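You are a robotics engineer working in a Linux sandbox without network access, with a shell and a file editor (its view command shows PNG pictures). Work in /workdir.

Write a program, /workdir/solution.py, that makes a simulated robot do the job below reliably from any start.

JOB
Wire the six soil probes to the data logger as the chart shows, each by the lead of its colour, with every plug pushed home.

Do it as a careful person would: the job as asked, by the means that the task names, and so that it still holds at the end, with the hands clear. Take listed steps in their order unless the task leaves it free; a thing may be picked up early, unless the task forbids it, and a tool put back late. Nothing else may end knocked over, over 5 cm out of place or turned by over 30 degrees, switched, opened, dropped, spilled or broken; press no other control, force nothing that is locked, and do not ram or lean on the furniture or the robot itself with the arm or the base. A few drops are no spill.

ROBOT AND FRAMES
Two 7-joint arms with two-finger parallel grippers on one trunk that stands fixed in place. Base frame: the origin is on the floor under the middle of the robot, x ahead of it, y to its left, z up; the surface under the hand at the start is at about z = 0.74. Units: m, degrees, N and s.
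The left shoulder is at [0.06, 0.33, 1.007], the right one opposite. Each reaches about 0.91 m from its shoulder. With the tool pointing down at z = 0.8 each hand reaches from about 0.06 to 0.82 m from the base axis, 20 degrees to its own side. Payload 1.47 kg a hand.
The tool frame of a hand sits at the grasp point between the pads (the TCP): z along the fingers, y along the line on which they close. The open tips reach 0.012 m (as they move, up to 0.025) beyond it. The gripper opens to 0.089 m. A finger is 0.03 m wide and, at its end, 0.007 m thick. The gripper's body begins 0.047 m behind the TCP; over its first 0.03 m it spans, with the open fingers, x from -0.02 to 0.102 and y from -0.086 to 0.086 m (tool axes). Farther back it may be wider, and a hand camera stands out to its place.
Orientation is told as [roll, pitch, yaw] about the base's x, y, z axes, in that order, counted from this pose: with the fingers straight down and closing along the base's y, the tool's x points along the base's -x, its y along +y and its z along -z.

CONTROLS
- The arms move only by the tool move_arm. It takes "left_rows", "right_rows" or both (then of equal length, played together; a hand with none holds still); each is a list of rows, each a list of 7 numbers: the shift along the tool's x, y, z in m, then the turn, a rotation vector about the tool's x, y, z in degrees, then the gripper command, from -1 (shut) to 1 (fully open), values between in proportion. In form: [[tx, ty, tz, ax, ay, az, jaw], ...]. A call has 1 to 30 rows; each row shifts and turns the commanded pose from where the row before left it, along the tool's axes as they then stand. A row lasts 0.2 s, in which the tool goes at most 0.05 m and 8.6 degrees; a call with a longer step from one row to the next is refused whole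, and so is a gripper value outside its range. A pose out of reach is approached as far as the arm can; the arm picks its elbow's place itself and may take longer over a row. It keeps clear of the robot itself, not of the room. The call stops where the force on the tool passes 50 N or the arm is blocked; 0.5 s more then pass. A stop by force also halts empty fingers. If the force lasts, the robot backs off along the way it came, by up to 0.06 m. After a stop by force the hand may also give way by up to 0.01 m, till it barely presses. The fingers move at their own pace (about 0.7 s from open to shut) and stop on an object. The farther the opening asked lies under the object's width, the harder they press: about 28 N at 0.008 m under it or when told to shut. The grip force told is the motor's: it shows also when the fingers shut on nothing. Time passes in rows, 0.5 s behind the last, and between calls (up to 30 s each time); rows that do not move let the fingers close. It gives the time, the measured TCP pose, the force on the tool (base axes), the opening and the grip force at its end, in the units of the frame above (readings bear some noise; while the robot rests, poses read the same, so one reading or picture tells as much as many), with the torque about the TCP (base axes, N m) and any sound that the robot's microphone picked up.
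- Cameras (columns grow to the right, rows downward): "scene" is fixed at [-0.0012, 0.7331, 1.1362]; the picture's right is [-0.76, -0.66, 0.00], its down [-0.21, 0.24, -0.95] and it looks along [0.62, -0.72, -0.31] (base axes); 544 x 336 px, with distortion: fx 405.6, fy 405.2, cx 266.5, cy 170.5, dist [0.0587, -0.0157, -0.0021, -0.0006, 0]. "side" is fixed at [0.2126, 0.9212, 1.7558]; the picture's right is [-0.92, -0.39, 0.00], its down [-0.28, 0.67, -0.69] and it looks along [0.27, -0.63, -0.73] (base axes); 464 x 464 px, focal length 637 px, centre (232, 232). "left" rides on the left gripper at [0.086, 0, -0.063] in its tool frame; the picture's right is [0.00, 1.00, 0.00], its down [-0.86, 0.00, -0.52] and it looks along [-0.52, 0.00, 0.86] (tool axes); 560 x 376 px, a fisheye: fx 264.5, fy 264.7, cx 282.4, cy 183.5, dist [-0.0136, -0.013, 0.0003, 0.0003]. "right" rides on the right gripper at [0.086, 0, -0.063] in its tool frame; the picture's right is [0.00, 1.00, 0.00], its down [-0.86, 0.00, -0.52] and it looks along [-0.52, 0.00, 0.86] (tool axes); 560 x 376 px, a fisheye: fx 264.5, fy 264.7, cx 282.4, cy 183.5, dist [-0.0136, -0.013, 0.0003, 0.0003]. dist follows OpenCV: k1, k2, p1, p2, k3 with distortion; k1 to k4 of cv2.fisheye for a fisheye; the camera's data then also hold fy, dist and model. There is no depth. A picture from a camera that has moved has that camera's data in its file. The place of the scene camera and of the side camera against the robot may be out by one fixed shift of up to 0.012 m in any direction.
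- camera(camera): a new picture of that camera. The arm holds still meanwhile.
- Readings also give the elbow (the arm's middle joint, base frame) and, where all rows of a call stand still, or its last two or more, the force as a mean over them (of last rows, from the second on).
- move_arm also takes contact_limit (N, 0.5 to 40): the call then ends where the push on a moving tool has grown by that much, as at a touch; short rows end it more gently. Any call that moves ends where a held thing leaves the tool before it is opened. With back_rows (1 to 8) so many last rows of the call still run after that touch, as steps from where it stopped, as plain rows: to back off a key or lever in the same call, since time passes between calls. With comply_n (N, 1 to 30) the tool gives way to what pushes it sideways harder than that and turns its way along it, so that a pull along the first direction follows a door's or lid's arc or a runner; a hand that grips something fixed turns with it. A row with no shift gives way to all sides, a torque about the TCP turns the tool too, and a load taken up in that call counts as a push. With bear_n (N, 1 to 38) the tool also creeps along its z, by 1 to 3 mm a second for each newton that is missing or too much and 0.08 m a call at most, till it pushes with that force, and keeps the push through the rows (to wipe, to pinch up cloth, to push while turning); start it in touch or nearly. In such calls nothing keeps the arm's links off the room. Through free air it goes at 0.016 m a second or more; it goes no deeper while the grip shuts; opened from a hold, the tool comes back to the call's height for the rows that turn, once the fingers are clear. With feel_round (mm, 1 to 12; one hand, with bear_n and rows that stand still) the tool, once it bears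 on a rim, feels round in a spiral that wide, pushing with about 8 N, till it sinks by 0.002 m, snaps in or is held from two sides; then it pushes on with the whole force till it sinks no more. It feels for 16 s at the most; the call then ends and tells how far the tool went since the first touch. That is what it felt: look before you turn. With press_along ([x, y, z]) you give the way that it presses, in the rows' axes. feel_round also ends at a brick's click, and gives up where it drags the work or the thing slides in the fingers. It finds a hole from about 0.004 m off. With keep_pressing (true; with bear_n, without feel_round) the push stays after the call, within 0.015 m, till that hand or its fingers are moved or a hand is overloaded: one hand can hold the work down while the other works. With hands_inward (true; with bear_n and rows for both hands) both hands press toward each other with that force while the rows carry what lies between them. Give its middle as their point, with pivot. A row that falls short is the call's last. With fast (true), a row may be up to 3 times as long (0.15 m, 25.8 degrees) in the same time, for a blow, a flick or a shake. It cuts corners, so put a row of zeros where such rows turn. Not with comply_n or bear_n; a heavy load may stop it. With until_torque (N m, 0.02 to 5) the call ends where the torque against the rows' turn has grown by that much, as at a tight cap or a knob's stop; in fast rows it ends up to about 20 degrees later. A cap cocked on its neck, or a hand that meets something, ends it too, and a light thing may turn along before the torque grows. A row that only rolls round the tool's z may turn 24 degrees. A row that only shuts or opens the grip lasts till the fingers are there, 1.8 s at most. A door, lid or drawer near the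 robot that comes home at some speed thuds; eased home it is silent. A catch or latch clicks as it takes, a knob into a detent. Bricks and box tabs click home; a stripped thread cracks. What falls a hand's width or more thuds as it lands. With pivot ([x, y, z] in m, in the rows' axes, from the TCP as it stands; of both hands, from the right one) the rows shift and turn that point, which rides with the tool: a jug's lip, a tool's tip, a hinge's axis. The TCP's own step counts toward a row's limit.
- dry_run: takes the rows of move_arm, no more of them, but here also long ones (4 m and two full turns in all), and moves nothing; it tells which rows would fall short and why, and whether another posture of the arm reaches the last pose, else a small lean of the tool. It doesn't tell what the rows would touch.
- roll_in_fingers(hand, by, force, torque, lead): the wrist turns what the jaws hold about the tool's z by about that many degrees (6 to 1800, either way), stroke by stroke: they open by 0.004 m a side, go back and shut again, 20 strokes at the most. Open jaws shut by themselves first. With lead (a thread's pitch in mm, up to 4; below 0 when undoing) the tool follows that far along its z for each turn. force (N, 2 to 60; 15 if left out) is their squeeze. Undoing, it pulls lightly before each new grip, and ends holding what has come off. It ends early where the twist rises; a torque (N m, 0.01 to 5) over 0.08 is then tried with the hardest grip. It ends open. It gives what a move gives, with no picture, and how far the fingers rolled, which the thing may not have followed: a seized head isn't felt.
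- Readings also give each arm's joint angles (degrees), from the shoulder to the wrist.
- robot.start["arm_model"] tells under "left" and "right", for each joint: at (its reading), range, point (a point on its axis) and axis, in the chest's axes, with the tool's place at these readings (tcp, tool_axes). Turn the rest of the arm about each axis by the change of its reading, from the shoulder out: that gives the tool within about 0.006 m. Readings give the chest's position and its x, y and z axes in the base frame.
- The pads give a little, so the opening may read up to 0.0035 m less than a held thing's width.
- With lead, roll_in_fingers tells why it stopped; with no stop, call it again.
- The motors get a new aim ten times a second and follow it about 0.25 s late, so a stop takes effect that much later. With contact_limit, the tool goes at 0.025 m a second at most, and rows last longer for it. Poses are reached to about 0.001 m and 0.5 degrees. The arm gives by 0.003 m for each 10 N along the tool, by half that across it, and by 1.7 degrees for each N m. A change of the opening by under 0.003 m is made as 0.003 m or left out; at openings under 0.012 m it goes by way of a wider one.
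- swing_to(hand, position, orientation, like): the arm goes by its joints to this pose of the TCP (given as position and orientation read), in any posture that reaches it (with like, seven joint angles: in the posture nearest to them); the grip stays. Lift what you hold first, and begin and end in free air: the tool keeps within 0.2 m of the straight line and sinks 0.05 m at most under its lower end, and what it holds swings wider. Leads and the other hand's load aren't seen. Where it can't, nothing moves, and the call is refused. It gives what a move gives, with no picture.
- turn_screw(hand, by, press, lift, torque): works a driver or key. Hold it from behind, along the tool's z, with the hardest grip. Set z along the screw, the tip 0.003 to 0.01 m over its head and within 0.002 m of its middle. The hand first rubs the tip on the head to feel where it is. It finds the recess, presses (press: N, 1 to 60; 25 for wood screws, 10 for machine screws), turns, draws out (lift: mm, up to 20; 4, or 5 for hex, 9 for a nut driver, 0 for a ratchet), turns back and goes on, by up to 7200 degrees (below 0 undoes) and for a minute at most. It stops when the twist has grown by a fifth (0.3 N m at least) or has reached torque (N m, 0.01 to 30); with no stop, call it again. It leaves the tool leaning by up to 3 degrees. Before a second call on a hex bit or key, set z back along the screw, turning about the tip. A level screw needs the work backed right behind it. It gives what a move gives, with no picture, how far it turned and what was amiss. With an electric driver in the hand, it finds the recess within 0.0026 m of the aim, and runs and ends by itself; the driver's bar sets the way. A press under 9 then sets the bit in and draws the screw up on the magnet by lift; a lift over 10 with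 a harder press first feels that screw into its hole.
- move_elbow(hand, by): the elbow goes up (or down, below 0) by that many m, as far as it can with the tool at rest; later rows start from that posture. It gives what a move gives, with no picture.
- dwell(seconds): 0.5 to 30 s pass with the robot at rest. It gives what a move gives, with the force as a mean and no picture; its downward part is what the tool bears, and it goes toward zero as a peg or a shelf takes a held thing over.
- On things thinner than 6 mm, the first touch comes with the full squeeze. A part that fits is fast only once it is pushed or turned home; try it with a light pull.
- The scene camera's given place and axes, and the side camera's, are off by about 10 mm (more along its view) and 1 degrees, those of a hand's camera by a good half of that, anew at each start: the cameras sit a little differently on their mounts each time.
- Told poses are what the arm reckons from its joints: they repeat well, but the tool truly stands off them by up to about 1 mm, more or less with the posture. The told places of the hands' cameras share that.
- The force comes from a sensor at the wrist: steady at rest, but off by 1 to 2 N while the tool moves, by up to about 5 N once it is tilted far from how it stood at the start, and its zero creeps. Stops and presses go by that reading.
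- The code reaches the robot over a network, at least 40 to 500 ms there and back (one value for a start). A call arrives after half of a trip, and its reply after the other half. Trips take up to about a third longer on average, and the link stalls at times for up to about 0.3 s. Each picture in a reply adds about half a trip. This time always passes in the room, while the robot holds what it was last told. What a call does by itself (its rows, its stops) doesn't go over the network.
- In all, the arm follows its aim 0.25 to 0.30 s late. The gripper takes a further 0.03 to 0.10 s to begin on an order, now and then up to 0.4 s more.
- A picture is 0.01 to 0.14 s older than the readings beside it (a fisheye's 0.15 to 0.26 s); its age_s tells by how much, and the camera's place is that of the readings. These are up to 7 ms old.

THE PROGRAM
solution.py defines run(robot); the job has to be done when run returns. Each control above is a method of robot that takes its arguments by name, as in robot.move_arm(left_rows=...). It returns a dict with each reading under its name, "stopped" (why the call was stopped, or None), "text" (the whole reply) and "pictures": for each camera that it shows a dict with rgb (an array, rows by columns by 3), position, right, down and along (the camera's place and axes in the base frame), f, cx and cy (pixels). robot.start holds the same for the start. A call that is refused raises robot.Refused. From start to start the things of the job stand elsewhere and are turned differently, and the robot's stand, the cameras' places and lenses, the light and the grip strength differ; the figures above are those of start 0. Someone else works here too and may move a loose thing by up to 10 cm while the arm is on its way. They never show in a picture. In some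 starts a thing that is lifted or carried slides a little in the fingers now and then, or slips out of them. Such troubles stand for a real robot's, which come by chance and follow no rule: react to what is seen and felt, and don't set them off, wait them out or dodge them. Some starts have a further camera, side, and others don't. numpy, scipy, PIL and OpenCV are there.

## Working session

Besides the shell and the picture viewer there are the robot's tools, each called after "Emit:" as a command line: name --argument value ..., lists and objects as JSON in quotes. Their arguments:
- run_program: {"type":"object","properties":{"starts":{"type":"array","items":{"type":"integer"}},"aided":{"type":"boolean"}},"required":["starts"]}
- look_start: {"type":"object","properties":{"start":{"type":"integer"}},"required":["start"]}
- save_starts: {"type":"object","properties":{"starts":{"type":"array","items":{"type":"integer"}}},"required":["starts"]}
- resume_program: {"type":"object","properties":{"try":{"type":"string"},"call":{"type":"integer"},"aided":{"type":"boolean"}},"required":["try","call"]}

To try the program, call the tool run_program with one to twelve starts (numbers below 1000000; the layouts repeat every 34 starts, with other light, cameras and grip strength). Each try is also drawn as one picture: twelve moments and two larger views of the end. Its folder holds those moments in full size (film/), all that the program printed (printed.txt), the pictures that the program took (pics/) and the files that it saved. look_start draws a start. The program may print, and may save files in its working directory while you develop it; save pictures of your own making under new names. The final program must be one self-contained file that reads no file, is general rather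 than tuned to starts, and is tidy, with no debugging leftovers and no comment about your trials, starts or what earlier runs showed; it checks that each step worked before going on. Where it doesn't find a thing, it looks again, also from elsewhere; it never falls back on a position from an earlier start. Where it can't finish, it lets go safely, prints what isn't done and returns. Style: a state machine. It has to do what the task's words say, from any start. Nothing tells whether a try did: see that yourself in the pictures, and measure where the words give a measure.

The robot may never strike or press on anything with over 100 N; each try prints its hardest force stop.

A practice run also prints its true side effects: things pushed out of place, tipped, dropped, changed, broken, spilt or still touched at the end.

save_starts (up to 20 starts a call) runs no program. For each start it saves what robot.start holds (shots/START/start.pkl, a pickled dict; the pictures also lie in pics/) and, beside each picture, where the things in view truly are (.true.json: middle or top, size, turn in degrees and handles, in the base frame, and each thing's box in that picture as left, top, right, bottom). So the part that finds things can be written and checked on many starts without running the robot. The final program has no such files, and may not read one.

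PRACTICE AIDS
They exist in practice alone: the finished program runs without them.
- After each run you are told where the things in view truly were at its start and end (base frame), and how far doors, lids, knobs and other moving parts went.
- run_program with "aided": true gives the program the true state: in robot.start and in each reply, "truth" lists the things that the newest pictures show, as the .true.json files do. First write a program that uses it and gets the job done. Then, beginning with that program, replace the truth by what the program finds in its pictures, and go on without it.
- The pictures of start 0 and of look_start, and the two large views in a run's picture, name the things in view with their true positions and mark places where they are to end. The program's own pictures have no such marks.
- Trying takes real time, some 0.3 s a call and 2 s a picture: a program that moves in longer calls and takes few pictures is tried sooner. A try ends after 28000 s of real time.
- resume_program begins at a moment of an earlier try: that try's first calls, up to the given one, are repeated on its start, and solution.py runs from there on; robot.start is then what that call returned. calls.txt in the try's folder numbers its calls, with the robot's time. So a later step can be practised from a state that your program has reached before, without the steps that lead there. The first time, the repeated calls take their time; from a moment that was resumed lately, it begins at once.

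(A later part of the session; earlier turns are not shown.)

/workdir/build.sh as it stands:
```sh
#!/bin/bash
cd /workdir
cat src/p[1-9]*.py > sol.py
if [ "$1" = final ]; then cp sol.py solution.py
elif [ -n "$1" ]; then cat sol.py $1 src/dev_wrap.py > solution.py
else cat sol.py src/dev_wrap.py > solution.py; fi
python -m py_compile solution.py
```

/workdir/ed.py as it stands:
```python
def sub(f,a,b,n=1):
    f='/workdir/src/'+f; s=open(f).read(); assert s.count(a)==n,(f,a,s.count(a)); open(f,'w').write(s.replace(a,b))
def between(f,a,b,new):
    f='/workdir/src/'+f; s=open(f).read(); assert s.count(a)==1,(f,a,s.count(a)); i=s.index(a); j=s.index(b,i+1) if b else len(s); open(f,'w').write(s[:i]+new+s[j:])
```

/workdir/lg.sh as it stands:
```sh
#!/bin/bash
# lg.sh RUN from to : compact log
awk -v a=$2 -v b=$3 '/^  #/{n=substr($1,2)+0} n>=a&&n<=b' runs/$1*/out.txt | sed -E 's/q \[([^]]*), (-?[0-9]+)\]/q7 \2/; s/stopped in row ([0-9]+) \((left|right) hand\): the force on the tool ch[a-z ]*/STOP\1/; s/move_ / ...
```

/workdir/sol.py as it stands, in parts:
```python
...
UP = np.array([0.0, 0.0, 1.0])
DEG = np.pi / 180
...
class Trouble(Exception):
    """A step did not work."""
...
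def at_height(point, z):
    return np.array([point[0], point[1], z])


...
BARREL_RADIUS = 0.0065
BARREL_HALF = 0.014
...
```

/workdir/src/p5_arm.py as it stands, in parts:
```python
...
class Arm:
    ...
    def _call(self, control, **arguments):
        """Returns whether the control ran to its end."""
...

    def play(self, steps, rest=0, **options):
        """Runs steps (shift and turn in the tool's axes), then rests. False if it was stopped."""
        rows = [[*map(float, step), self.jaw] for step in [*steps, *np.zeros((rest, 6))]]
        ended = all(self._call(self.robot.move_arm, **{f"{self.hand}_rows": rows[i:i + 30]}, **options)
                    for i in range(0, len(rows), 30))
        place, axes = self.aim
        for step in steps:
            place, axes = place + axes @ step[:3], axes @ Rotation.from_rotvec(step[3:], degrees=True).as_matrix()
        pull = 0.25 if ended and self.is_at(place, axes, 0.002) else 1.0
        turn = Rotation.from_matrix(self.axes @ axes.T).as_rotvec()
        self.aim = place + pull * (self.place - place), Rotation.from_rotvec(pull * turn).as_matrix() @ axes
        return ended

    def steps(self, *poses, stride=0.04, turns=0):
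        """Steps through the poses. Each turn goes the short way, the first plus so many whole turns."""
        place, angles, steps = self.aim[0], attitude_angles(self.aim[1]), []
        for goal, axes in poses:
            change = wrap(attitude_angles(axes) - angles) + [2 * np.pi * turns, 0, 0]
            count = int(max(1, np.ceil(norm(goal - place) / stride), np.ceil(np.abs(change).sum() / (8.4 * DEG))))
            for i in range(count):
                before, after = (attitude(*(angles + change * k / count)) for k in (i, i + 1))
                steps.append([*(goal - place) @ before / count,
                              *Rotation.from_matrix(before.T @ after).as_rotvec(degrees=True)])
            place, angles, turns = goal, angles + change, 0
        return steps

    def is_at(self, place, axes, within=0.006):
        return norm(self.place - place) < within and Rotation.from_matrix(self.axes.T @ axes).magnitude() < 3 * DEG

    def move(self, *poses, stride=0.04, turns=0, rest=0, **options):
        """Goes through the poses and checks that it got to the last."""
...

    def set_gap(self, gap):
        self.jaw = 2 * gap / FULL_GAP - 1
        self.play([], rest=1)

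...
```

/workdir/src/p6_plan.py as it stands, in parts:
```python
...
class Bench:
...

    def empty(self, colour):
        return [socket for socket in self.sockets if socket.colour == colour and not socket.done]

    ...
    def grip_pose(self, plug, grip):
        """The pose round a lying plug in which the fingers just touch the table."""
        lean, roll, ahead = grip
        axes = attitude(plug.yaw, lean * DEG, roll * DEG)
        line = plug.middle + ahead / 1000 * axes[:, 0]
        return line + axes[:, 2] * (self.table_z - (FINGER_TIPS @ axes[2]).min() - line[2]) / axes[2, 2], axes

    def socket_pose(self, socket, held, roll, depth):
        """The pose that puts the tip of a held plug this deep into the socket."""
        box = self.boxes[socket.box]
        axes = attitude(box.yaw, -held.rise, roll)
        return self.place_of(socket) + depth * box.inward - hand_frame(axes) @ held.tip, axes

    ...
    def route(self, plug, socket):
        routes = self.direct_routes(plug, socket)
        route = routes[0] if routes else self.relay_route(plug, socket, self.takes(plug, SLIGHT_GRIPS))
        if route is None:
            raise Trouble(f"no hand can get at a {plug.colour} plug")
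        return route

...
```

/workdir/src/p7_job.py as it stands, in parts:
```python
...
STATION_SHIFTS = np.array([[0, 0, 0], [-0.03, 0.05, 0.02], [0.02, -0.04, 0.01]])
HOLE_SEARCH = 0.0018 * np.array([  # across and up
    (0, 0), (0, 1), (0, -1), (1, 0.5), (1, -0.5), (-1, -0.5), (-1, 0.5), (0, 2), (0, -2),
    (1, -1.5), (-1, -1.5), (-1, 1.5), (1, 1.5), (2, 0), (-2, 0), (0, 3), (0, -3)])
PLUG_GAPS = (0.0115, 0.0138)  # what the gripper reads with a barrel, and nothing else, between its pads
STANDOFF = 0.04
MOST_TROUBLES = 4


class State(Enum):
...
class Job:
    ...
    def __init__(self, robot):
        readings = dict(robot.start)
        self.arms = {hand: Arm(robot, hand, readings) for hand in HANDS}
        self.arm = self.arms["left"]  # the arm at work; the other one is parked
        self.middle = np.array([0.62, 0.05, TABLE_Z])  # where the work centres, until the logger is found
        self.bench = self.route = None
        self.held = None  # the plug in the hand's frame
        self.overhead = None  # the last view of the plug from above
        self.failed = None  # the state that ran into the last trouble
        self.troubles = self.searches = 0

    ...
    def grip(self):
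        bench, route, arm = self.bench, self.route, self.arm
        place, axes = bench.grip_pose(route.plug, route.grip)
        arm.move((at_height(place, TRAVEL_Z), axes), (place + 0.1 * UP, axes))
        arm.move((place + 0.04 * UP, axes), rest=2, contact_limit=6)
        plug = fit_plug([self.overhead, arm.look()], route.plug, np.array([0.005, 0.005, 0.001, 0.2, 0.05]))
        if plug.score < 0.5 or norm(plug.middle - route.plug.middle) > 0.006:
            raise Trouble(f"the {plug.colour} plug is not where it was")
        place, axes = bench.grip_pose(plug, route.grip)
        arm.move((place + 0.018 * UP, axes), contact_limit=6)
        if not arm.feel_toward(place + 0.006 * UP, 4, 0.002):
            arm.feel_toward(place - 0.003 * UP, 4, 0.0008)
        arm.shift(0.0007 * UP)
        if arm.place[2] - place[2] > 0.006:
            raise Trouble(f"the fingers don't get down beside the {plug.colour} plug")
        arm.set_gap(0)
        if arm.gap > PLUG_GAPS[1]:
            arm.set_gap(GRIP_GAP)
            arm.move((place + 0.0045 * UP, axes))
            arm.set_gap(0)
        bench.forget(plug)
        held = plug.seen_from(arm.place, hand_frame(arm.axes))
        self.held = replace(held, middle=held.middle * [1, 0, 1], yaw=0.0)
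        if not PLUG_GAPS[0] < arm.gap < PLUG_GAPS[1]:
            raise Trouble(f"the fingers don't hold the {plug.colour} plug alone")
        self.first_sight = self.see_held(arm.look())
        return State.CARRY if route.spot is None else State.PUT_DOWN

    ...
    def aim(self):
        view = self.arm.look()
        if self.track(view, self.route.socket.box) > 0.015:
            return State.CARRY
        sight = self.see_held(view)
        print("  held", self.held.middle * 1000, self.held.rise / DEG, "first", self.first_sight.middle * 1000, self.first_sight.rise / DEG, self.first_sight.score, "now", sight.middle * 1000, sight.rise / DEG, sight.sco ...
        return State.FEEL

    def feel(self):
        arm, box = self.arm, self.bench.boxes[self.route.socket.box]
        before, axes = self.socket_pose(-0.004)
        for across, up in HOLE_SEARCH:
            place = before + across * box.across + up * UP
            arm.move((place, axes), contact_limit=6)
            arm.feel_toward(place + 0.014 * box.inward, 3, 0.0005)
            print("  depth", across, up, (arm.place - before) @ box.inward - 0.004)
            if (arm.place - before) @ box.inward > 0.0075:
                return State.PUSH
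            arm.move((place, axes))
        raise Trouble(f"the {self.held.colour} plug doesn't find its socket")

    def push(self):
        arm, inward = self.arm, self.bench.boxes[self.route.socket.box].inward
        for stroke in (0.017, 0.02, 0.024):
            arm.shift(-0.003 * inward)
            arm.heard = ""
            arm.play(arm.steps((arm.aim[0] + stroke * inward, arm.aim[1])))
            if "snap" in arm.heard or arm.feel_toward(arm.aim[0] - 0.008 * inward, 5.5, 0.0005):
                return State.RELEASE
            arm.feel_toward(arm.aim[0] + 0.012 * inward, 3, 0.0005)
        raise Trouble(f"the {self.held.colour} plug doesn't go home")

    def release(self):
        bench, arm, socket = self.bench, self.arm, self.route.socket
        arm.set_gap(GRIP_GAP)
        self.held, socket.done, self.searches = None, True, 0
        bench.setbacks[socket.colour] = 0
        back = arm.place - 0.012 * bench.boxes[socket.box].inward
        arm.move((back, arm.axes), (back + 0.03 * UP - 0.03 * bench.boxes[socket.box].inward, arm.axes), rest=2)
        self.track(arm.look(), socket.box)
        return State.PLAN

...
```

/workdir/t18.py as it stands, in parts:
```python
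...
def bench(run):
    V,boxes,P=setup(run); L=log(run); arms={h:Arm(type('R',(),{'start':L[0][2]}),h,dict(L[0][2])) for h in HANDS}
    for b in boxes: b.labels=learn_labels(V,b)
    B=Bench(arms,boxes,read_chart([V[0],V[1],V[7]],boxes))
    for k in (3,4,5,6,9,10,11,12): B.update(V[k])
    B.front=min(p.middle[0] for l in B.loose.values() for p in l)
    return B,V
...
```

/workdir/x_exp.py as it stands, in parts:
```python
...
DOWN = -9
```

Emit:
resume_program --try "017_start36" --call 288

```text
start 36: the program ran to its end; ended at 662 s after 10 calls; force stops 0; side effects: white lead b is still touched; picture: runs/020_start36/film.png
truly, at the start (base frame, m): probe lead middle [0.486, 0.359, 0.744]; probe plug middle [0.382, 0.238, 0.746], turned 153.0 degrees; probe plug middle [0.417, 0.213, 0.747], turned 171.0 degrees; probe lead middle [0.459, 0.228, 0.742]; probe plug middle [0.431, 0.065, 0.746], turned 30.0 degrees; probe plug middle [0.469, 0.072, 0.746], turned 18.0 degrees; probe lead middle [0.551, 0.283, 0.745]; probe plug middle [0.547, 0.123, 0.746], turned -1.0 degrees; probe plug middle [0.58, 0.128, 0.746], turned 7.0 degrees; probe lead middle [0.357, -0.219, 0.742]; probe plug middle [0.375, -0.059, 0.746], turned -13.0 degrees; probe plug middle [0.412, -0.068, 0.746], turned -13.0 degrees; probe lead middle [0.481, -0.295, 0.742]; probe plug middle [0.482, -0.134, 0.746], turned 3.0 degrees; probe plug middle [0.52, -0.139, 0.746], turned 150.0 degrees; probe lead middle [0.554, -0.21, 0.742]
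truly, at the end (base frame, m): probe lead middle [0.486, 0.359, 0.744]; probe plug middle [0.382, 0.238, 0.746], turned 153.0 degrees; probe plug middle [0.417, 0.213, 0.747], turned 171.0 degrees; probe lead middle [0.459, 0.228, 0.742]; probe plug middle [0.431, 0.065, 0.746], turned 30.0 degrees; probe plug middle [0.469, 0.072, 0.746], turned 18.0 degrees; probe lead middle [0.551, 0.283, 0.745]; probe plug middle [0.547, 0.123, 0.746], turned -1.0 degrees; probe plug middle [0.58, 0.128, 0.746], turned 7.0 degrees; probe lead middle [0.353, -0.218, 0.742]; probe plug middle [0.375, -0.059, 0.746], turned -13.0 degrees; probe plug middle [0.411, -0.068, 0.747], turned -18.0 degrees; probe lead middle [0.489, -0.194, 0.751]; probe plug middle [0.48, -0.106, 0.747], turned -45.0 degrees; probe plug middle [0.601, -0.058, 0.785], turned -94.0 degrees; probe lead middle [0.489, -0.159, 0.759]
 0 not done 11 calls 35 s
```

```bash
cd /workdir; grep -v '^  #' runs/020_start36/out.txt | cut -c1-200; sed -i 's/^DOWN = 4/DOWN = -9/' x_exp.py; ./build.sh x_exp.py
```

```text
 RES feel [13.2 -0.2 -0.3] [ 0.3  2.9 -1.7] [-1.3  1.2 -1.4] 0.0129  ['the left tool went since the first touch: [0.0071,', 'stopped in row 3 (left hand): it sank and bears ag']
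 RES down [13.2 -0.2 -0.3] [ 0.3  2.7 -1.7] [-0.7  0.7  1.8] 0.0129  []
 RES down [13.2 -0.2 -0.4] [ 0.3  2.7 -1.8] [-0.4  0.7  2.5] 0.0129  []
 RES down [13.1 -0.2 -0.4] [ 0.3  2.6 -1.7] [-1.4  1.6  3.9] 0.0129  []
 RES down [13.1 -0.1 -0.5] [ 0.3  2.5 -1.7] [-2.4  2.1  5.4] 0.0129  []
 RES 9 [13.2 -0.  -0.8] [ 0.5  2.9 -1.7] [-8.2  4.4  7.6] 0.0129  []
 RES 12 [13.4  0.  -1.4] [ 0.5  3.1 -1.8] [-11.    5.4   7.9] 0.0129  []
 RES 14 [13.6  0.1 -1.5] [ 0.6  3.1 -1.7] [-11.    5.6   8. ] 0.0129  []
 RES 16 [18.5  0.1 -1.1] [ 0.5  3.  -1.7] [-8.4  4.6  7.3] 0.0129 heard: snap ['heard: snap']
```

Emit:
resume_program --try "017_start36" --call 68

```text
start 36: the program ran to its end; ended at 181 s after 6 calls; force stops 0; side effects: purple lead b is still touched; picture: runs/021_start36/film.png
truly, at the start (base frame, m): probe lead middle [0.486, 0.359, 0.744]; probe plug middle [0.382, 0.238, 0.746], turned 153.0 degrees; probe plug middle [0.417, 0.213, 0.747], turned 171.0 degrees; probe lead middle [0.459, 0.228, 0.742]; probe plug middle [0.431, 0.065, 0.746], turned 30.0 degrees; probe plug middle [0.469, 0.072, 0.746], turned 18.0 degrees; probe lead middle [0.551, 0.283, 0.745]; probe plug middle [0.547, 0.123, 0.746], turned -1.0 degrees; probe plug middle [0.58, 0.128, 0.746], turned 7.0 degrees; probe lead middle [0.357, -0.219, 0.742]; probe plug middle [0.375, -0.059, 0.746], turned -13.0 degrees; probe plug middle [0.412, -0.068, 0.746], turned -13.0 degrees; probe lead middle [0.481, -0.295, 0.742]; probe plug middle [0.482, -0.134, 0.746], turned 3.0 degrees; probe plug middle [0.52, -0.139, 0.746], turned 150.0 degrees; probe lead middle [0.554, -0.21, 0.742]
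truly, at the end (base frame, m): probe lead middle [0.486, 0.359, 0.744]; probe plug middle [0.382, 0.238, 0.746], turned 153.0 degrees; probe plug middle [0.417, 0.213, 0.747], turned 171.0 degrees; probe lead middle [0.459, 0.228, 0.742]; probe plug middle [0.431, 0.065, 0.746], turned 30.0 degrees; probe plug middle [0.469, 0.072, 0.746], turned 18.0 degrees; probe lead middle [0.551, 0.283, 0.745]; probe plug middle [0.547, 0.123, 0.746], turned -1.0 degrees; probe plug middle [0.58, 0.128, 0.746], turned 7.0 degrees; probe lead middle [0.357, -0.219, 0.742]; probe plug middle [0.375, -0.059, 0.746], turned -13.0 degrees; probe plug middle [0.412, -0.068, 0.746], turned -13.0 degrees; probe lead middle [0.481, -0.295, 0.742]; probe plug middle [0.482, -0.134, 0.746], turned 3.0 degrees; probe plug middle [0.52, -0.139, 0.746], turned -5.0 degrees; probe lead middle [0.55, -0.283, 0.752]
 0 not done 7 calls 10 s
```

```bash
cd /workdir; grep -v '^  #' runs/021_start36/out.txt | cut -c1-200
```

```text
 RES feel [10.6  0.3 -0.4] [-0.8  0.9 -0.6] [-1.4 -0.9 -0.6] 0.0129  ['the right tool went since the first touch: [0.0054', 'stopped in row 3 (right hand): it sank and bears a']
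 RES 9 [11.3 -0.  -0.3] [-0.7  1.2 -0.7] [-9.2 -0.8  2.2] 0.0129  []
 RES 12 [11.7  0.1 -0.3] [-0.7  1.3 -0.6] [-11.7   0.3   3.1] 0.0129  []
 RES 14 [12.4 -0.  -0.1] [-0.7  1.4 -0.7] [-13.4  -0.7   3.1] 0.0129  []
 RES 16 [16.7  0.3 -0.6] [-0.7  1.3 -0.7] [-14.7   0.1   3.9] 0.0129 heard: snap ['heard: snap']
```

```bash
cd /workdir
python - <<'E'
from ed import *
f='p7_job.py'
between(f,'HOLE_SEARCH =','PLUG_GAPS','')
between(f,'    def feel(','    def release','''    def feel(self):
        arm, inward = self.arm, self.bench.boxes[self.route.socket.box].inward
        before, axes = self.socket_pose(-0.004)
        arm.move((before, axes), rest=2, contact_limit=6)
        self.unloaded = arm.force
        for width in (3, 6):
            arm.play([], rest=3, bear_n=5, feel_round=width, press_along=(inward @ axes).tolist())
            print("  depth", (arm.place - before) @ inward - 0.004, (arm.place - before) @ np.cross(inward, UP), (arm.place - before)[2])
            if (arm.place - before) @ inward > 0.0105:
                return State.PUSH
            arm.move((before, axes))
        raise Trouble(f"the {self.held.colour} plug doesn't find its socket")

    def push(self):
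        """Pushes in short steps till the plug snaps in, bearing down on it so that the box stays in place."""
        arm, box = self.arm, self.bench.boxes[self.route.socket.box]
        start, arm.heard = arm.place, ""
        for advance in (0.0, 0.005) + 8 * (0.0025,):
            load = arm.force - self.unloaded
            ease = np.clip(load @ box.across / 3000, -0.001, 0.001) * box.across
            down = np.clip((BEARING_DOWN - load[2]) / 2500, -0.001, 0.0025) * UP
            arm.press(advance * box.inward + ease - down)
            if "snap" in arm.heard:
                return State.RELEASE
            if (arm.place - start) @ box.inward > 0.012 or -load @ box.inward > 26:
                break
        raise Trouble(f"the {self.held.colour} plug doesn't go home")

''')
sub(f,'STANDOFF = 0.04\n','STANDOFF = 0.04\nBEARING_DOWN = 6.5  # newtons\n')
sub(f,'''        self.failed = None ''','''        self.unloaded = None  # what the force sensor reads just before the pin touches
        self.failed = None ''')
sub(f,'''        place, axes = bench.grip_pose(plug, route.grip)
        arm.move((place + 0.018''','''        plug = bench.resting(plug)
        place, axes = bench.grip_pose(plug, route.grip)
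        arm.move((place + 0.018''')
sub(f,'MOST_TROUBLES = 4','MOST_TROUBLES = 8')
sub('p6_plan.py','''    def empty(''','''    def resting(self, plug):
        """A loose plug as it can lie: flat on the table, unless it was clearly seen to lie on something."""
        rise = plug.rise if abs(plug.rise) > 4 * DEG else 0.0
        lowest = self.table_z + BARREL_RADIUS + BARREL_HALF * abs(np.sin(rise))
        return replace(plug, middle=at_height(plug.middle, max(plug.middle[2], lowest)), rise=rise)

    def empty(''')
f='p5_arm.py'
between(f,'    def play(','    def steps(','''    def play(self, steps, rest=0, loaded=False, **options):
        """Runs steps (shift and turn in the tool's axes), then rests. False if it was stopped."""
        rows = [[*map(float, step), self.jaw] for step in [*steps, *np.zeros((rest, 6))]]
        ended = all(self._call(self.robot.move_arm, **{f"{self.hand}_rows": rows[i:i + 30]}, **options)
                    for i in range(0, len(rows), 30))
        place, axes = self.aim
        for step in steps:
            place, axes = place + axes @ step[:3], axes @ Rotation.from_rotvec(step[3:], degrees=True).as_matrix()
        trust = 0.0 if ended and loaded else 0.25 if ended and self.is_at(place, axes, 0.002) else 1.0
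        turn = Rotation.from_matrix(self.axes @ axes.T).as_rotvec()
        self.aim = place + trust * (self.place - place), Rotation.from_rotvec(trust * turn).as_matrix() @ axes
        return ended

''')
sub(f,'''    def set_gap(''','''    def press(self, by):
        """Shifts the commanded pose of a hand that pushes on something."""
        self.play(self.steps((self.aim[0] + by, self.aim[1]), stride=0.003), rest=1, loaded=True)

    def set_gap(''')
E
./build.sh
```

```text
(no output)
```

Emit:
run_program --starts '[36,25,29,0]'

```text
start 36: the program ran to its end; ended at 690 s after 279 calls; force stops 0; side effects: none; picture: runs/022_start36/film.png
truly, at the start (base frame, m): probe lead middle [0.486, 0.359, 0.744]; probe plug middle [0.382, 0.238, 0.746], turned 153.0 degrees; probe plug middle [0.417, 0.213, 0.747], turned 171.0 degrees; probe lead middle [0.459, 0.228, 0.742]; probe plug middle [0.431, 0.065, 0.746], turned 30.0 degrees; probe plug middle [0.469, 0.072, 0.746], turned 18.0 degrees; probe lead middle [0.551, 0.283, 0.745]; probe plug middle [0.547, 0.123, 0.746], turned -1.0 degrees; probe plug middle [0.58, 0.128, 0.746], turned 7.0 degrees; probe lead middle [0.357, -0.219, 0.742]; probe plug middle [0.375, -0.059, 0.746], turned -13.0 degrees; probe plug middle [0.412, -0.068, 0.746], turned -13.0 degrees; probe lead middle [0.481, -0.295, 0.742]; probe plug middle [0.482, -0.134, 0.746], turned 3.0 degrees; probe plug middle [0.52, -0.139, 0.746], turned 150.0 degrees; probe lead middle [0.554, -0.21, 0.742]
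truly, at the end (base frame, m): probe lead middle [0.486, 0.359, 0.744]; probe plug middle [0.382, 0.238, 0.746], turned 153.0 degrees; probe plug middle [0.417, 0.213, 0.747], turned 171.0 degrees; probe lead middle [0.459, 0.228, 0.742]; probe plug middle [0.431, 0.065, 0.746], turned 30.0 degrees; probe plug middle [0.469, 0.072, 0.746], turned 18.0 degrees; probe lead middle [0.551, 0.283, 0.745]; probe plug middle [0.547, 0.123, 0.746], turned -1.0 degrees; probe plug middle [0.58, 0.128, 0.746], turned 7.0 degrees; probe lead middle [0.357, -0.219, 0.742]; probe plug middle [0.375, -0.059, 0.746], turned -13.0 degrees; probe plug middle [0.412, -0.068, 0.747], turned -13.0 degrees; probe lead middle [0.456, -0.269, 0.743]; probe plug middle [0.602, -0.211, 0.747], turned -140.0 degrees; probe plug middle [0.524, -0.134, 0.746], turned 168.0 degrees; probe lead middle [0.569, -0.345, 0.743]
PUSH: the purple plug doesn't go home
PUT_DOWN: the right arm was stopped on its way
PUSH: the purple plug doesn't go home
PUT_DOWN: the right arm was stopped on its way
AIM: the sockets of a planter are not in sight
AIM: the sockets of a planter are not in sight
AIM: the sockets of a planter are not in sight
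AIM: the sockets of a planter are not in sight
 12 not done 280 calls 539 s

start 25: the program ran to its end; ended at 467 s after 204 calls; force stops 0; side effects: none; picture: runs/022_start25/film.png
truly, at the start (base frame, m): probe lead middle [0.442, 0.325, 0.743]; probe plug middle [0.404, 0.168, 0.746], turned 170.0 degrees; probe plug middle [0.441, 0.166, 0.746], turned -179.0 degrees; probe lead middle [0.45, 0.186, 0.742]; probe plug middle [0.441, 0.026, 0.746], turned 106.0 degrees; probe plug middle [0.479, 0.028, 0.746], turned 39.0 degrees; probe lead middle [0.565, 0.286, 0.742]; probe plug middle [0.56, 0.127, 0.746], turned 170.0 degrees; probe plug middle [0.598, 0.127, 0.746], turned 10.0 degrees; probe lead middle [0.435, -0.29, 0.743]; probe plug middle [0.389, -0.132, 0.746], turned -171.0 degrees; probe plug middle [0.431, -0.133, 0.746], turned 7.0 degrees; probe lead middle [0.585, -0.154, 0.744]; probe plug middle [0.565, 0.003, 0.746], turned 4.0 degrees; probe plug middle [0.603, 0.004, 0.746], turned 178.0 degrees; probe lead middle [0.543, -0.245, 0.742]
truly, at the end (base frame, m): probe lead middle [0.438, 0.325, 0.744]; probe plug middle [0.404, 0.168, 0.747], turned 166.0 degrees; probe plug middle [0.443, 0.165, 0.747], turned 0.0 degrees; probe lead middle [0.45, 0.186, 0.742]; probe plug middle [0.441, 0.026, 0.746], turned 87.0 degrees; probe plug middle [0.479, 0.028, 0.746], turned 73.0 degrees; probe lead middle [0.477, 0.255, 0.753]; probe plug middle [0.602, 0.193, 0.784], turned 156.0 degrees; probe plug middle [0.515, 0.132, 0.748], turned -87.0 degrees; probe lead middle [0.435, -0.29, 0.743]; probe plug middle [0.389, -0.132, 0.746], turned -171.0 degrees; probe plug middle [0.431, -0.133, 0.746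], turned 7.0 degrees; probe lead middle [0.562, -0.246, 0.752]; probe plug middle [0.551, -0.056, 0.747], turned 7.0 degrees; probe plug middle [0.616, -0.265, 0.785], turned -115.0 degrees; probe lead middle [0.548, -0.284, 0.746]
PUSH: the green plug doesn't go home
PUT_DOWN: the left arm was stopped on its way
FEEL: the left arm was stopped on its way
PUSH: the purple plug doesn't go home
PUT_DOWN: the right arm was stopped on its way
PLAN: no hand can get at a green plug
PLAN: no hand can get at a green plug
GRIP: the fingers don't get down beside the white plug
 11 not done 205 calls 388 s

start 29: the program ran to its end; ended at 389 s after 177 calls; force stops 0; side effects: none; picture: runs/022_start29/film.png
truly, at the start (base frame, m): probe lead middle [0.387, 0.315, 0.744]; probe plug middle [0.321, 0.168, 0.746], turned 4.0 degrees; probe plug middle [0.361, 0.156, 0.746], turned 19.0 degrees; probe lead middle [0.466, 0.474, 0.743]; probe plug middle [0.433, 0.317, 0.747], turned -45.0 degrees; probe plug middle [0.471, 0.314, 0.746], turned 132.0 degrees; probe lead middle [0.38, 0.313, 0.744]; probe plug middle [0.433, 0.164, 0.746], turned -158.0 degrees; probe plug middle [0.469, 0.177, 0.746], turned -158.0 degrees; probe lead middle [0.377, -0.094, 0.743]; probe plug middle [0.337, 0.068, 0.746], turned -172.0 degrees; probe plug middle [0.375, 0.06, 0.746], turned 6.0 degrees; probe lead middle [0.446, -0.118, 0.742]; probe plug middle [0.419, 0.041, 0.746], turned 127.0 degrees; probe plug middle [0.456, 0.043, 0.746], turned 25.0 degrees; probe lead middle [0.52, -0.099, 0.742]
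truly, at the end (base frame, m): probe lead middle [0.387, 0.315, 0.743]; probe plug middle [0.321, 0.168, 0.746], turned 6.0 degrees; probe plug middle [0.36, 0.156, 0.747], turned 159.0 degrees; probe lead middle [0.482, 0.424, 0.744]; probe plug middle [0.423, 0.295, 0.747], turned -122.0 degrees; probe plug middle [0.582, 0.259, 0.747], turned -142.0 degrees; probe lead middle [0.38, 0.313, 0.744]; probe plug middle [0.433, 0.164, 0.747], turned -158.0 degrees; probe plug middle [0.469, 0.177, 0.746], turned -158.0 degrees; probe lead middle [0.377, -0.094, 0.743]; probe plug middle [0.337, 0.068, 0.746], turned -171.0 degrees; probe plug middle [0.375, 0.06, 0.746], turned 5.0 degrees; probe lead middle [0.437, -0.154, 0.749]; probe plug middle [0.421, 0.016, 0.747], turned 153.0 degrees; probe plug middle [0.572, -0.107, 0.784], turned -82.0 degrees; probe lead middle [0.521, -0.098, 0.743]
GRIP: the fingers don't hold the purple plug alone
PUSH: the yellow plug doesn't go home
PUT_DOWN: the left arm was stopped on its way
PUSH: the yellow plug doesn't go home
PUT_DOWN: the left arm was stopped on its way
PUSH: the yellow plug doesn't go home
GRIP: the fingers don't hold the yellow plug alone
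PUSH: the white plug doesn't go home
 12 not done 178 calls 325 s

start 0: the program ran to its end; ended at 700 s after 281 calls; force stops 0; side effects: none; picture: runs/022_start0/film.png
truly, at the start (base frame, m): probe lead middle [0.404, 0.375, 0.74]; probe plug middle [0.433, 0.2, 0.746], turned -166.0 degrees; probe plug middle [0.465, 0.25, 0.747], turned -176.0 degrees; probe lead middle [0.588, 0.433, 0.742]; probe plug middle [0.529, 0.284, 0.746], turned 105.0 degrees; probe plug middle [0.566, 0.274, 0.746], turned 48.0 degrees; probe lead middle [0.492, 0.281, 0.744]; probe plug middle [0.523, 0.131, 0.746], turned 22.0 degrees; probe plug middle [0.563, 0.129, 0.746], turned 23.0 degrees; probe lead middle [0.423, -0.098, 0.742]; probe plug middle [0.425, 0.063, 0.746], turned 0.0 degrees; probe plug middle [0.463, 0.058, 0.746], turned 165.0 degrees; probe lead middle [0.551, -0.173, 0.743]; probe plug middle [0.515, -0.012, 0.746], turned 10.0 degrees; probe plug middle [0.538, -0.018, 0.746], turned 9.0 degrees; probe lead middle [0.58, -0.108, 0.746]
truly, at the end (base frame, m): probe lead middle [0.363, 0.337, 0.693]; probe plug middle [0.418, 0.199, 0.747], turned -152.0 degrees; probe plug middle [0.455, 0.243, 0.747], turned -138.0 degrees; probe lead middle [0.541, 0.314, 0.756]; probe plug middle [0.689, 0.21, 0.785], turned -143.0 degrees; probe plug middle [0.679, 0.367, 0.785], turned 124.0 degrees; probe lead middle [0.52, 0.27, 0.745]; probe plug middle [0.53, 0.107, 0.747], turned 39.0 degrees; probe plug middle [0.707, 0.265, 0.747], turned 100.0 degrees; probe lead middle [0.489, -0.119, 0.751]; probe plug middle [0.425, 0.061, 0.747], turned -2.0 degrees; probe plug middle [0.688, -0.099, 0.785], turned 69.0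 degrees; probe lead middle [0.541, -0.167, 0.744]; probe plug middle [0.515, -0.012, 0.747], turned 77.0 degrees; probe plug middle [0.534, -0.006, 0.747], turned -70.0 degrees; probe lead middle [0.561, -0.095, 0.762]
GRIP: the fingers don't get down beside the white plug
PUSH: the blue plug doesn't go home
PUT_DOWN: the left arm was stopped on its way
PUSH: the blue plug doesn't go home
PUT_DOWN: the left arm was stopped on its way
PUSH: the green plug doesn't go home
PUT_DOWN: the left arm was stopped on its way
PUSH: the green plug doesn't go home
 8 not done 282 calls 554 s
```

```bash
cd /workdir; for r in 36 25 29 0; do echo "-- $r"; awk '/== FEEL/{p=1} /== (RELEASE|RECOVER)/{p=0} p' runs/022_start$r/out.txt | sed -E 's/q \[([^]]*), (-?[0-9]+)\]//; s/move_ //; s/, / /g; s/gap //; s/ t [0-9.]+//; s/the (left|right) tool went since the first touch//; s/stopped in row . .(left|right) hand.//' | cut -c1-150 | head -$((r==36?34:17)); done
```

```text
-- 36
 == FEEL  (cpu 22)
  #68 r 3 [0.6183 -0.2828 0.8028] [-0.2 -13.4 -0.5]  F [-0.1 -0.7 0.1] 0.0129 
  #69 r 3 [0.6306 -0.2836 0.8044] [-0.3 -11.2 -2.5]  F [-1.0 -0.7 -0.2] 0.0129 >> : [0.0058 0.0011  | : it sank and bears again or i
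  depth 0.008826101750565028 0.0003138218814836236 0.0013296790435104455
 == PUSH  (cpu 22)
  #70 r 2 [0.6305 -0.2836 0.8043] [-0.4 -11.4 -2.4]  F [-1.9 -0.6 2.8] 0.0129 
  #71 r 3 [0.6309 -0.2835 0.8044] [-0.3 -11.1 -2.5]  F [-17.2 0.8 10.5] 0.0129 
  #72 r 2 [0.6326 -0.2838 0.8043] [-0.4 -10.9 -2.6]  F [-18.1 -0.3 8.4] 0.0129 
  #73 r 2 [0.6356 -0.2848 0.8036] [-0.5 -10.8 -2.5]  F [-15.3 -0.9 6.1] 0.0129 
  #74 r 2 [0.6372 -0.2853 0.8032] [-0.5 -10.8 -2.5]  F [-16.9 -0.7 7.0] 0.0129 
  #75 r 2 [0.6395 -0.2862 0.8028] [-0.6 -10.6 -2.3]  F [-18.3 -2.1 6.0] 0.0129 
  #76 r 2 [0.6416 -0.2866 0.8027] [-0.6 -10.5 -2.1]  F [-18.4 -2.0 6.6] 0.0129 
  #77 r 2 [0.6471 -0.2869 0.8024] [-0.6 -10.7 -1.9]  F [-9.7 -3.8 3.4] 0.0129 
PUSH: the purple plug doesn't go home
 == FEEL  (cpu 29)
  #113 r 4 [0.6234 -0.2848 0.8092] [0.2 -4.9 -0.8]  F [-0.3 -0.3 -0.3] 0.0129 
  #114 r 3 [0.6404 -0.2853 0.809] [0.2 -4.4 -0.6]  F [-0.9 -0.3 -0.8] 0.0129 >> : [0.0063 -0.0005 | : it sank and bears again or i
  depth 0.013175983564385221 0.0002766890476978139 -0.0005936054951027891
 == PUSH  (cpu 29)
  #115 r 2 [0.6403 -0.2853 0.8088] [0.3 -4.6 -0.6]  F [-2.5 -0.1 2.8] 0.0129 
  #116 r 3 [0.643 -0.2864 0.808] [0.2 -4.3 -0.7]  F [-9.5 -0.3 6.4] 0.0129 
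  #117 r 2 [0.646 -0.2869 0.8075] [0.2 -4.2 -0.7]  F [-8.5 -0.6 5.6] 0.0129 
  #118 r 2 [0.6475 -0.2871 0.8074] [0.2 -4.3 -0.7]  F [-10.3 -1.1 6.5] 0.0129 
  #119 r 2 [0.6506 -0.2877 0.8072] [0.1 -4.2 -0.6]  F [-10.7 -2.1 5.6] 0.0129 
  #120 r 2 [0.6533 -0.2885 0.8068] [0.1 -4.2 -0.4]  F [-9.1 -1.4 6.4] 0.0129 
PUSH: the purple plug doesn't go home
-- 25
 == FEEL  (cpu 21)
  #68 r 3 [0.5833 -0.2544 0.8047] [0.1 -11.3 -10.9]  F [-0.4 0.1 -0.1] 0.0127 
  #69 r 3 [0.5958 -0.2574 0.8054] [-0.4 -10.5 -10.8]  F [-2.1 0.3 -0.2] 0.0127 >> : [0.0044 -0.0008 | : it sank and bears again or i
  depth 0.009786678964684326 0.0006847807967221688 0.0003791562193110609
 == PUSH  (cpu 21)
  #70 r 2 [0.5957 -0.2574 0.8052] [-0.4 -10.8 -10.8]  F [-4.0 0.6 4.6] 0.0127 
  #71 r 3 [0.5968 -0.2578 0.8054] [-0.4 -10.4 -10.8]  F [-14.9 2.1 8.3] 0.0127 
  #72 r 2 [0.5979 -0.2579 0.8052] [-0.4 -10.2 -10.7]  F [-16.8 3.2 7.7] 0.0127 
  #73 r 2 [0.6025 -0.259 0.8046] [-0.4 -10.4 -10.8]  F [-10.4 2.0 5.1] 0.0127 >> heard: snap
 == FEEL  (cpu 26)
  #94 l 3 [0.5736 0.1942 0.8052] [-0.2 -4.7 7.7]  F [-0.4 -0.4 -0.6] 0.0127 
  #95 l 3 [0.5852 0.1947 0.8062] [-0.8 -4.3 7.5]  F [-0.6 -0.8 -0.6] 0.0127 >> : [0.006 0.001 0.0 | : it sank and bears again or is
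  depth 0.007979165493728076 0.0002667044222394873 0.00022831783799359684
 == PUSH  (cpu 26)
  #96 l 2 [0.5852 0.1946 0.806] [-0.8 -4.5 7.5]  F [-3.0 -0.8 2.9] 0.0127 
  #97 l 3 [0.5866 0.1946 0.8047] [-0.8 -4.0 7.6]  F [-13.4 -1.0 7.1] 0.0127 
  #98 l 2 [0.5876 0.1948 0.8037] [-0.8 -3.6 7.5]  F [-16.6 -1.8 6.6] 0.0127 
-- 29
 == FEEL  (cpu 27)
  #69 l 3 [0.5401 0.2682 0.8047] [0.4 -5.0 -1.8]  F [-0.1 0.2 -0.4] 0.0128 
  #70 l 3 [0.5531 0.2681 0.8069] [-0.8 -2.7 -1.6]  F [-2.3 -0.9 -1.3] 0.0128 >> : [0.0065 0.0001 0 | : it sank and bears again or is
  depth 0.008254467517778658 -0.00010546307881839509 0.0015335649971367493
 == PUSH  (cpu 27)
  #71 l 2 [0.553 0.2681 0.8068] [-0.8 -3.0 -1.7]  F [-3.6 -0.7 2.7] 0.0128 
  #72 l 3 [0.5543 0.2679 0.8053] [-0.9 -2.6 -1.5]  F [-13.2 -0.3 6.9] 0.0128 
  #73 l 2 [0.5559 0.2678 0.8049] [-0.8 -2.2 -1.4]  F [-14.6 0.5 5.3] 0.0128 
  #74 l 2 [0.5588 0.2685 0.8042] [-0.8 -2.2 -1.5]  F [-14.4 0.9 5.6] 0.0128 
  #75 l 2 [0.561 0.2692 0.8038] [-0.7 -2.0 -1.5]  F [-14.5 2.2 4.8] 0.0128 
  #76 l 2 [0.5634 0.2695 0.804] [-0.7 -2.0 -1.5]  F [-14.9 2.7 4.8] 0.0128 
  #77 l 2 [0.5656 0.2698 0.8033] [-0.7 -2.1 -1.7]  F [-15.8 2.2 6.5] 0.0128 
PUSH: the yellow plug doesn't go home
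 == FEEL  (cpu 34)
  #98 l 4 [0.5483 0.273 0.8047] [-0.4 -5.1 -3.7]  F [0.1 0.1 -0.5] 0.0128 
  #99 l 3 [0.5601 0.2707 0.8064] [-0.9 -4.4 -3.9]  F [-0.9 0.1 -0.1] 0.0128 >> : [0.0076 -0.0016  | : it sank and bears again or is
  depth 0.00720954800839332 0.0005149396879884506 0.001035931140251245
-- 0
 == FEEL  (cpu 19)
  #52 r 3 [0.6218 -0.2332 0.8065] [-0.2 -4.6 -9.0]  F [-0.2 -0.2 -0.3] 0.0127 
  #53 r 3 [0.6361 -0.2363 0.8081] [0.2 -3.4 -8.8]  F [-0.8 0.0 -0.2] 0.0127 >> : [0.0052 -0.0013 | : it sank and bears again or i
  depth 0.010437388253873624 0.0006723857995825833 0.0008805603158055231
 == PUSH  (cpu 19)
  #54 r 2 [0.636 -0.2362 0.808] [0.2 -3.6 -8.8]  F [-2.4 0.3 2.9] 0.0127 
  #55 r 3 [0.6379 -0.2364 0.8071] [0.3 -3.2 -8.8]  F [-13.5 2.1 7.9] 0.0127 
  #56 r 2 [0.6418 -0.2369 0.8068] [0.2 -3.2 -8.8]  F [-8.4 1.3 4.7] 0.0127 >> heard: snap
 == FEEL  (cpu 25)
  #77 l 3 [0.6357 0.3601 0.8058] [0.0 -5.1 20.1]  F [0.6 -0.1 -0.3] 0.0127 
  #78 l 3 [0.6491 0.3645 0.8061] [0.8 -4.8 20.6]  F [-1.0 -0.2 0.4] 0.0127 >> : [0.0052 0.0013 0 | : it sank and bears again or is
  depth 0.009671245117423403 0.0009010831984606257 -0.000584287554170948
 == PUSH  (cpu 25)
  #79 l 2 [0.649 0.3645 0.806] [0.7 -5.0 20.6]  F [-2.0 -0.7 3.5] 0.0127 
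  #80 l 3 [0.6502 0.3652 0.8054] [0.7 -4.5 20.5]  F [-11.8 -4.3 7.9] 0.0127 
  #81 l 2 [0.651 0.3654 0.8053] [0.8 -4.1 20.5]  F [-17.3 -6.3 8.2] 0.0127 
  #82 l 2 [0.6532 0.3663 0.8047] [0.7 -3.9 20.5]  F [-15.6 -6.6 6.4] 0.0127 
```

```bash
cd /workdir && for r in 36 25 29 0; do echo "-- $r"; grep -E '== PLAN|^[A-Z]+_?[A-Z]*:|== GRIP|snap' runs/022_start$r/out.txt | sed -E 's/\(cpu.*//; s/^  #([0-9]+).*snap/ \1 SNAP/' | uniq | cut -c1-130 | head -14; done; ./lg.sh 022_start36 77 92 130
```

```text
-- 36
 == PLAN [0.6320 0.3240 0.7846 0.8] [0.6172 0.0545 0.7850 -4.0] [0.6602 -0.2149 0.7848 -0.7] 
 == GRIP purple [ 0.5669 -0.0555  0.7464] yaw 85 sc 0.97 cr 0.04 > 2.2 right sw -25 grip (0, -20, 7) roll 0 spot [0.5272 0.0185 0.
 == GRIP purple [0.5281 0.0191 0.7463] yaw 87 sc 0.96 cr 0.00 > 2.2 right sw -60 grip (5, 0, 7) roll 0 
PUSH: the purple plug doesn't go home
PUT_DOWN: the right arm was stopped on its way
 == PLAN [0.6320 0.3240 0.7846 0.8] [0.6172 0.0545 0.7850 -4.0] [0.6612 -0.2136 0.7850 -0.7] 
 == GRIP purple [ 0.6229 -0.2817  0.7464] yaw -33 sc 0.97 cr 0.00 > 2.2 right sw -60 grip (0, 16, 7) roll 0 spot [ 0.5752 -0.2935 
 == GRIP purple [ 0.5769 -0.2924  0.7464] yaw -35 sc 0.97 cr 0.00 > 2.2 right sw -60 grip (5, 12, 7) roll 0 
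PUSH: the purple plug doesn't go home
PUT_DOWN: the right arm was stopped on its way
 == PLAN [0.6320 0.3240 0.7846 0.8] [0.6172 0.0545 0.7850 -4.0] [0.6654 -0.2153 0.7850 -0.7] 
 == GRIP purple [ 0.6326 -0.286   0.7464] yaw -36 sc 0.98 cr 0.00 > 2.2 right sw -60 grip (0, 20, 7) roll 0 spot [ 0.5752 -0.3175 
 == GRIP purple [ 0.5793 -0.3125  0.7464] yaw -51 sc 0.97 cr 0.00 > 2.2 right sw -25 grip (0, -7, 7) roll 0 spot [ 0.5512 -0.4375 
 == GRIP purple [ 0.5558 -0.4223  0.7464] yaw -124 sc 0.97 cr 0.00 > 2.2 right sw -60 grip (0, 0, 7) roll 0 spot [ 0.5752 -0.4615 
-- 25
 == PLAN [0.6039 0.2675 0.7842 7.6] [0.6481 0.0068 0.7843 -1.7] [0.6243 -0.2629 0.7844 -11.1] 
 == GRIP white [0.6038 0.0017 0.7458] yaw 91 sc 1.00 cr 0.00 > 2.1 right sw -25 grip (0, -20, 7) roll 0 spot [0.5581 0.0668 0.7458
 == GRIP white [0.5567 0.0688 0.7457] yaw 91 sc 0.98 cr 0.00 > 2.1 right sw -60 grip (5, 0, 7) roll 0 
 73 SNAP
 == PLAN [0.6039 0.2675 0.7842 7.6] [0.6481 0.0068 0.7843 -1.7] [0.6244 -0.2621 0.7850 -11.1] 
 == GRIP green [0.559  0.1293 0.7458] yaw -90 sc 1.00 cr 0.01 > 0.2 left sw -60 grip (5, 0, 7) roll 0 
PUSH: the green plug doesn't go home
PUT_DOWN: the left arm was stopped on its way
 == PLAN [0.6046 0.2682 0.7844 7.6] [0.6481 0.0068 0.7843 -1.7] [0.6244 -0.2621 0.7850 -11.1] 
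 == GRIP green [0.5972 0.1296 0.7458] yaw -89 sc 1.01 cr 0.04 > 0.2 left sw -60 grip (0, 12, 7) roll 0 spot [0.5581 0.0908 0.7458]
 == GRIP green [0.5585 0.091  0.7458] yaw -87 sc 0.99 cr 0.00 > 0.2 left sw -60 grip (5, 0, 7) roll 0 
FEEL: the left arm was stopped on its way
 == PLAN [0.6082 0.2665 0.7845 9.2] [0.6481 0.0068 0.7843 -1.7] [0.6244 -0.2621 0.7850 -11.1] 
 == GRIP purple [ 0.5982 -0.0946  0.7457] yaw 75 sc 0.94 cr 0.02 > 2.2 left sw 10 grip (0, -16, 7) roll 0 spot [ 0.5101 -0.1012  0
-- 29
 == PLAN [0.6118 0.4318 0.7837 0.1] [0.5781 0.1543 0.7844 -1.4] [0.5743 -0.1113 0.7848 -9.9] 
 == GRIP purple [0.547  0.0576 0.7459] yaw 87 sc 0.96 cr 0.24 > 2.2 right sw -25 grip (0, -25, 7) roll 0 spot [0.4881 0.1183 0.745
GRIP: the fingers don't hold the purple plug alone
 == PLAN [0.6118 0.4318 0.7837 0.1] [0.5781 0.1543 0.7844 -1.4] [0.5743 -0.1113 0.7848 -9.9] 
 == GRIP yellow [0.4736 0.3159 0.746 ] yaw -94 sc 0.98 cr 0.03 > 1.0 left sw -60 grip (5, 0, 7) roll 0 
PUSH: the yellow plug doesn't go home
PUT_DOWN: the left arm was stopped on its way
 == PLAN [0.6118 0.4318 0.7837 0.1] [0.5787 0.1547 0.7842 -1.6] [0.5743 -0.1113 0.7848 -9.9] 
 == GRIP yellow [0.5222 0.2547 0.746 ] yaw -68 sc 0.97 cr 0.00 > 1.0 left sw -60 grip (5, 0, 7) roll 0 
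PUSH: the yellow plug doesn't go home
PUT_DOWN: the left arm was stopped on its way
 == PLAN [0.6118 0.4318 0.7837 0.1] [0.5822 0.1570 0.7842 -3.8] [0.5743 -0.1113 0.7848 -9.9] 
 == GRIP yellow [0.5541 0.264  0.746 ] yaw -49 sc 0.97 cr 0.00 > 1.0 left sw -60 grip (5, 12, 7) roll 0 
PUSH: the yellow plug doesn't go home
-- 0
 == PLAN [0.6738 0.3746 0.7858 20.6] [0.6986 0.0981 0.7855 -1.1] [0.6740 -0.1705 0.7850 -9.1] 
 == GRIP purple [0.6429 0.0394 0.7468] yaw 71 sc 0.91 cr 0.01 > 2.2 right sw -60 grip (5, -7, 7) roll 0 
 56 SNAP
 == PLAN [0.6738 0.3746 0.7858 20.6] [0.6986 0.0981 0.7855 -1.1] [0.6736 -0.1704 0.7851 -9.0] 
 == GRIP yellow [0.567 0.275 0.747] yaw -105 sc 0.97 cr 0.03 > 0.1 left sw -60 grip (5, 0, 7) roll 0 
 83 SNAP
 == PLAN [0.6743 0.3748 0.7860 20.5] [0.6986 0.0981 0.7855 -1.1] [0.6736 -0.1704 0.7851 -9.0] 
 == GRIP purple [0.6018 0.0393 0.7469] yaw 79 sc 0.94 cr 0.00 > 1.4 left sw 10 grip (5, 0, 7) roll 0 
 108 SNAP
 == PLAN [0.6743 0.3748 0.7860 20.5] [0.6993 0.0979 0.7857 -1.0] [0.6736 -0.1704 0.7851 -9.0] 
 == GRIP yellow [0.5293 0.2803 0.747 ] yaw -94 sc 0.98 cr 0.04 > 1.0 left sw -60 grip (5, 0, 7) roll 0 
 133 SNAP
 == PLAN [0.6743 0.3748 0.7860 20.5] [0.6996 0.0978 0.7858 -0.9] [0.6736 -0.1704 0.7851 -9.0] 
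 == GRIP white [ 0.5332 -0.0058  0.7469] yaw 85 sc 1.02 cr 0.00 > 1.5 left sw -60 grip (0, 0, 7) roll 0 spot [0.5126 0.0621 0.747 
  #77 r 2 [0.6471 -0.2869 0.8024] [-0.6 -10.7 -1.9] q7 145 F [-9.7 -3.8 3.4] gap 0.0129 t 186.2 
PUSH: the purple plug doesn't go home
 == RECOVER  (cpu 22)
  #78 r 1 [0.6402 -0.2849 0.8025] [-0.5 -10.8 -2.1] q7 145 F [-5.4 0.4 1.4] gap 0.0129 t 187.8 >> STOP1
 == PUT_DOWN  (cpu 23)
  #79 r 15 [0.6401 -0.2847 0.8029] [-0.5 -10.2 -2.1] q7 145 F [-5.9 0.0 -1.3] gap 0.0129 t 189.4 >> STOP1
PUT_DOWN: the right arm was stopped on its way
 == RECOVER  (cpu 23)
  #80 r 1 [0.6117 -0.2844 0.8029] [-0.4 -11.0 -2.4] q7 143 F [-0.2 -0.7 -0.1] gap 0.0129 t 191.4 
  #81 r 20 [0.6131 -0.2847 0.7681] [-0.4 -11.0 -2.4] q7 142 F [-0.3 -0.5 0.4] gap 0.0129 t 196.4 >> STOP20
  #82 r 1 [0.613 -0.2848 0.7682] [-0.5 -11.0 -2.4] q7 142 F [-0.1 -0.8 0.5] gap 0.0216 t 197.7 
  #83 r 5 [0.6128 -0.2845 0.9296] [-0.5 -11.1 -2.4] q7 149 F [-0.1 -1.0 0.0] gap 0.0216 t 199.5 
  #84 camera right
 == PLAN [0.6320 0.3240 0.7846 0.8] [0.6172 0.0545 0.7850 -4.0] [0.6612 -0.2136 0.7850 -0.7] (cpu 23)
 == LOOK purple [ 0.6232 -0.2815  0.7465] yaw -30 sc 1.00 cr 0.00 > 2.2 right sw -60 grip (5 12 7) roll 0 (cpu 26)
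  #85 r 9 [0.6132 -0.2811 0.9298] [11.6 -5.0 -31.0] q7 173 F [-0.2 -0.5 -0.6] gap 0.0216 t 206.0 
  #86 camera right
 == GRIP purple [ 0.6229 -0.2817  0.7464] yaw -33 sc 0.97 cr 0.00 > 2.2 right sw -60 grip (0 16 7) roll 0 spot [ 0.5752 -0.2935  0
  #87 r 4 [0.6133 -0.2836 0.8685] [15.9 0.1 -32.7] q7 170 F [-0.2 -0.5 -0.9] gap 0.0216 t 208.8 
  #88 r 4 [0.6137 -0.2833 0.8077] [15.9 0.0 -32.7] q7 167 F [0.2 -1.1 -0.8] gap 0.0216 t 212.4 
  #89 camera right
  #90 r 1 [0.6137 -0.2829 0.7862] [15.9 0.0 -31.9] q7 165 F [0.0 -0.8 -0.8] gap 0.0216 t 214.8 
  #91 r 6 [0.6139 -0.2821 0.7744] [15.9 0.0 -31.7] q7 164 F [-0.6 -0.6 -0.9] gap 0.0216 t 217.0 
  #92 r 12 [0.6143 -0.2826 0.769] [15.9 0.0 -31.7] q7 164 F [0.1 -0.7 -0.4] gap 0.0216 t 220.1 >> STOP12
```

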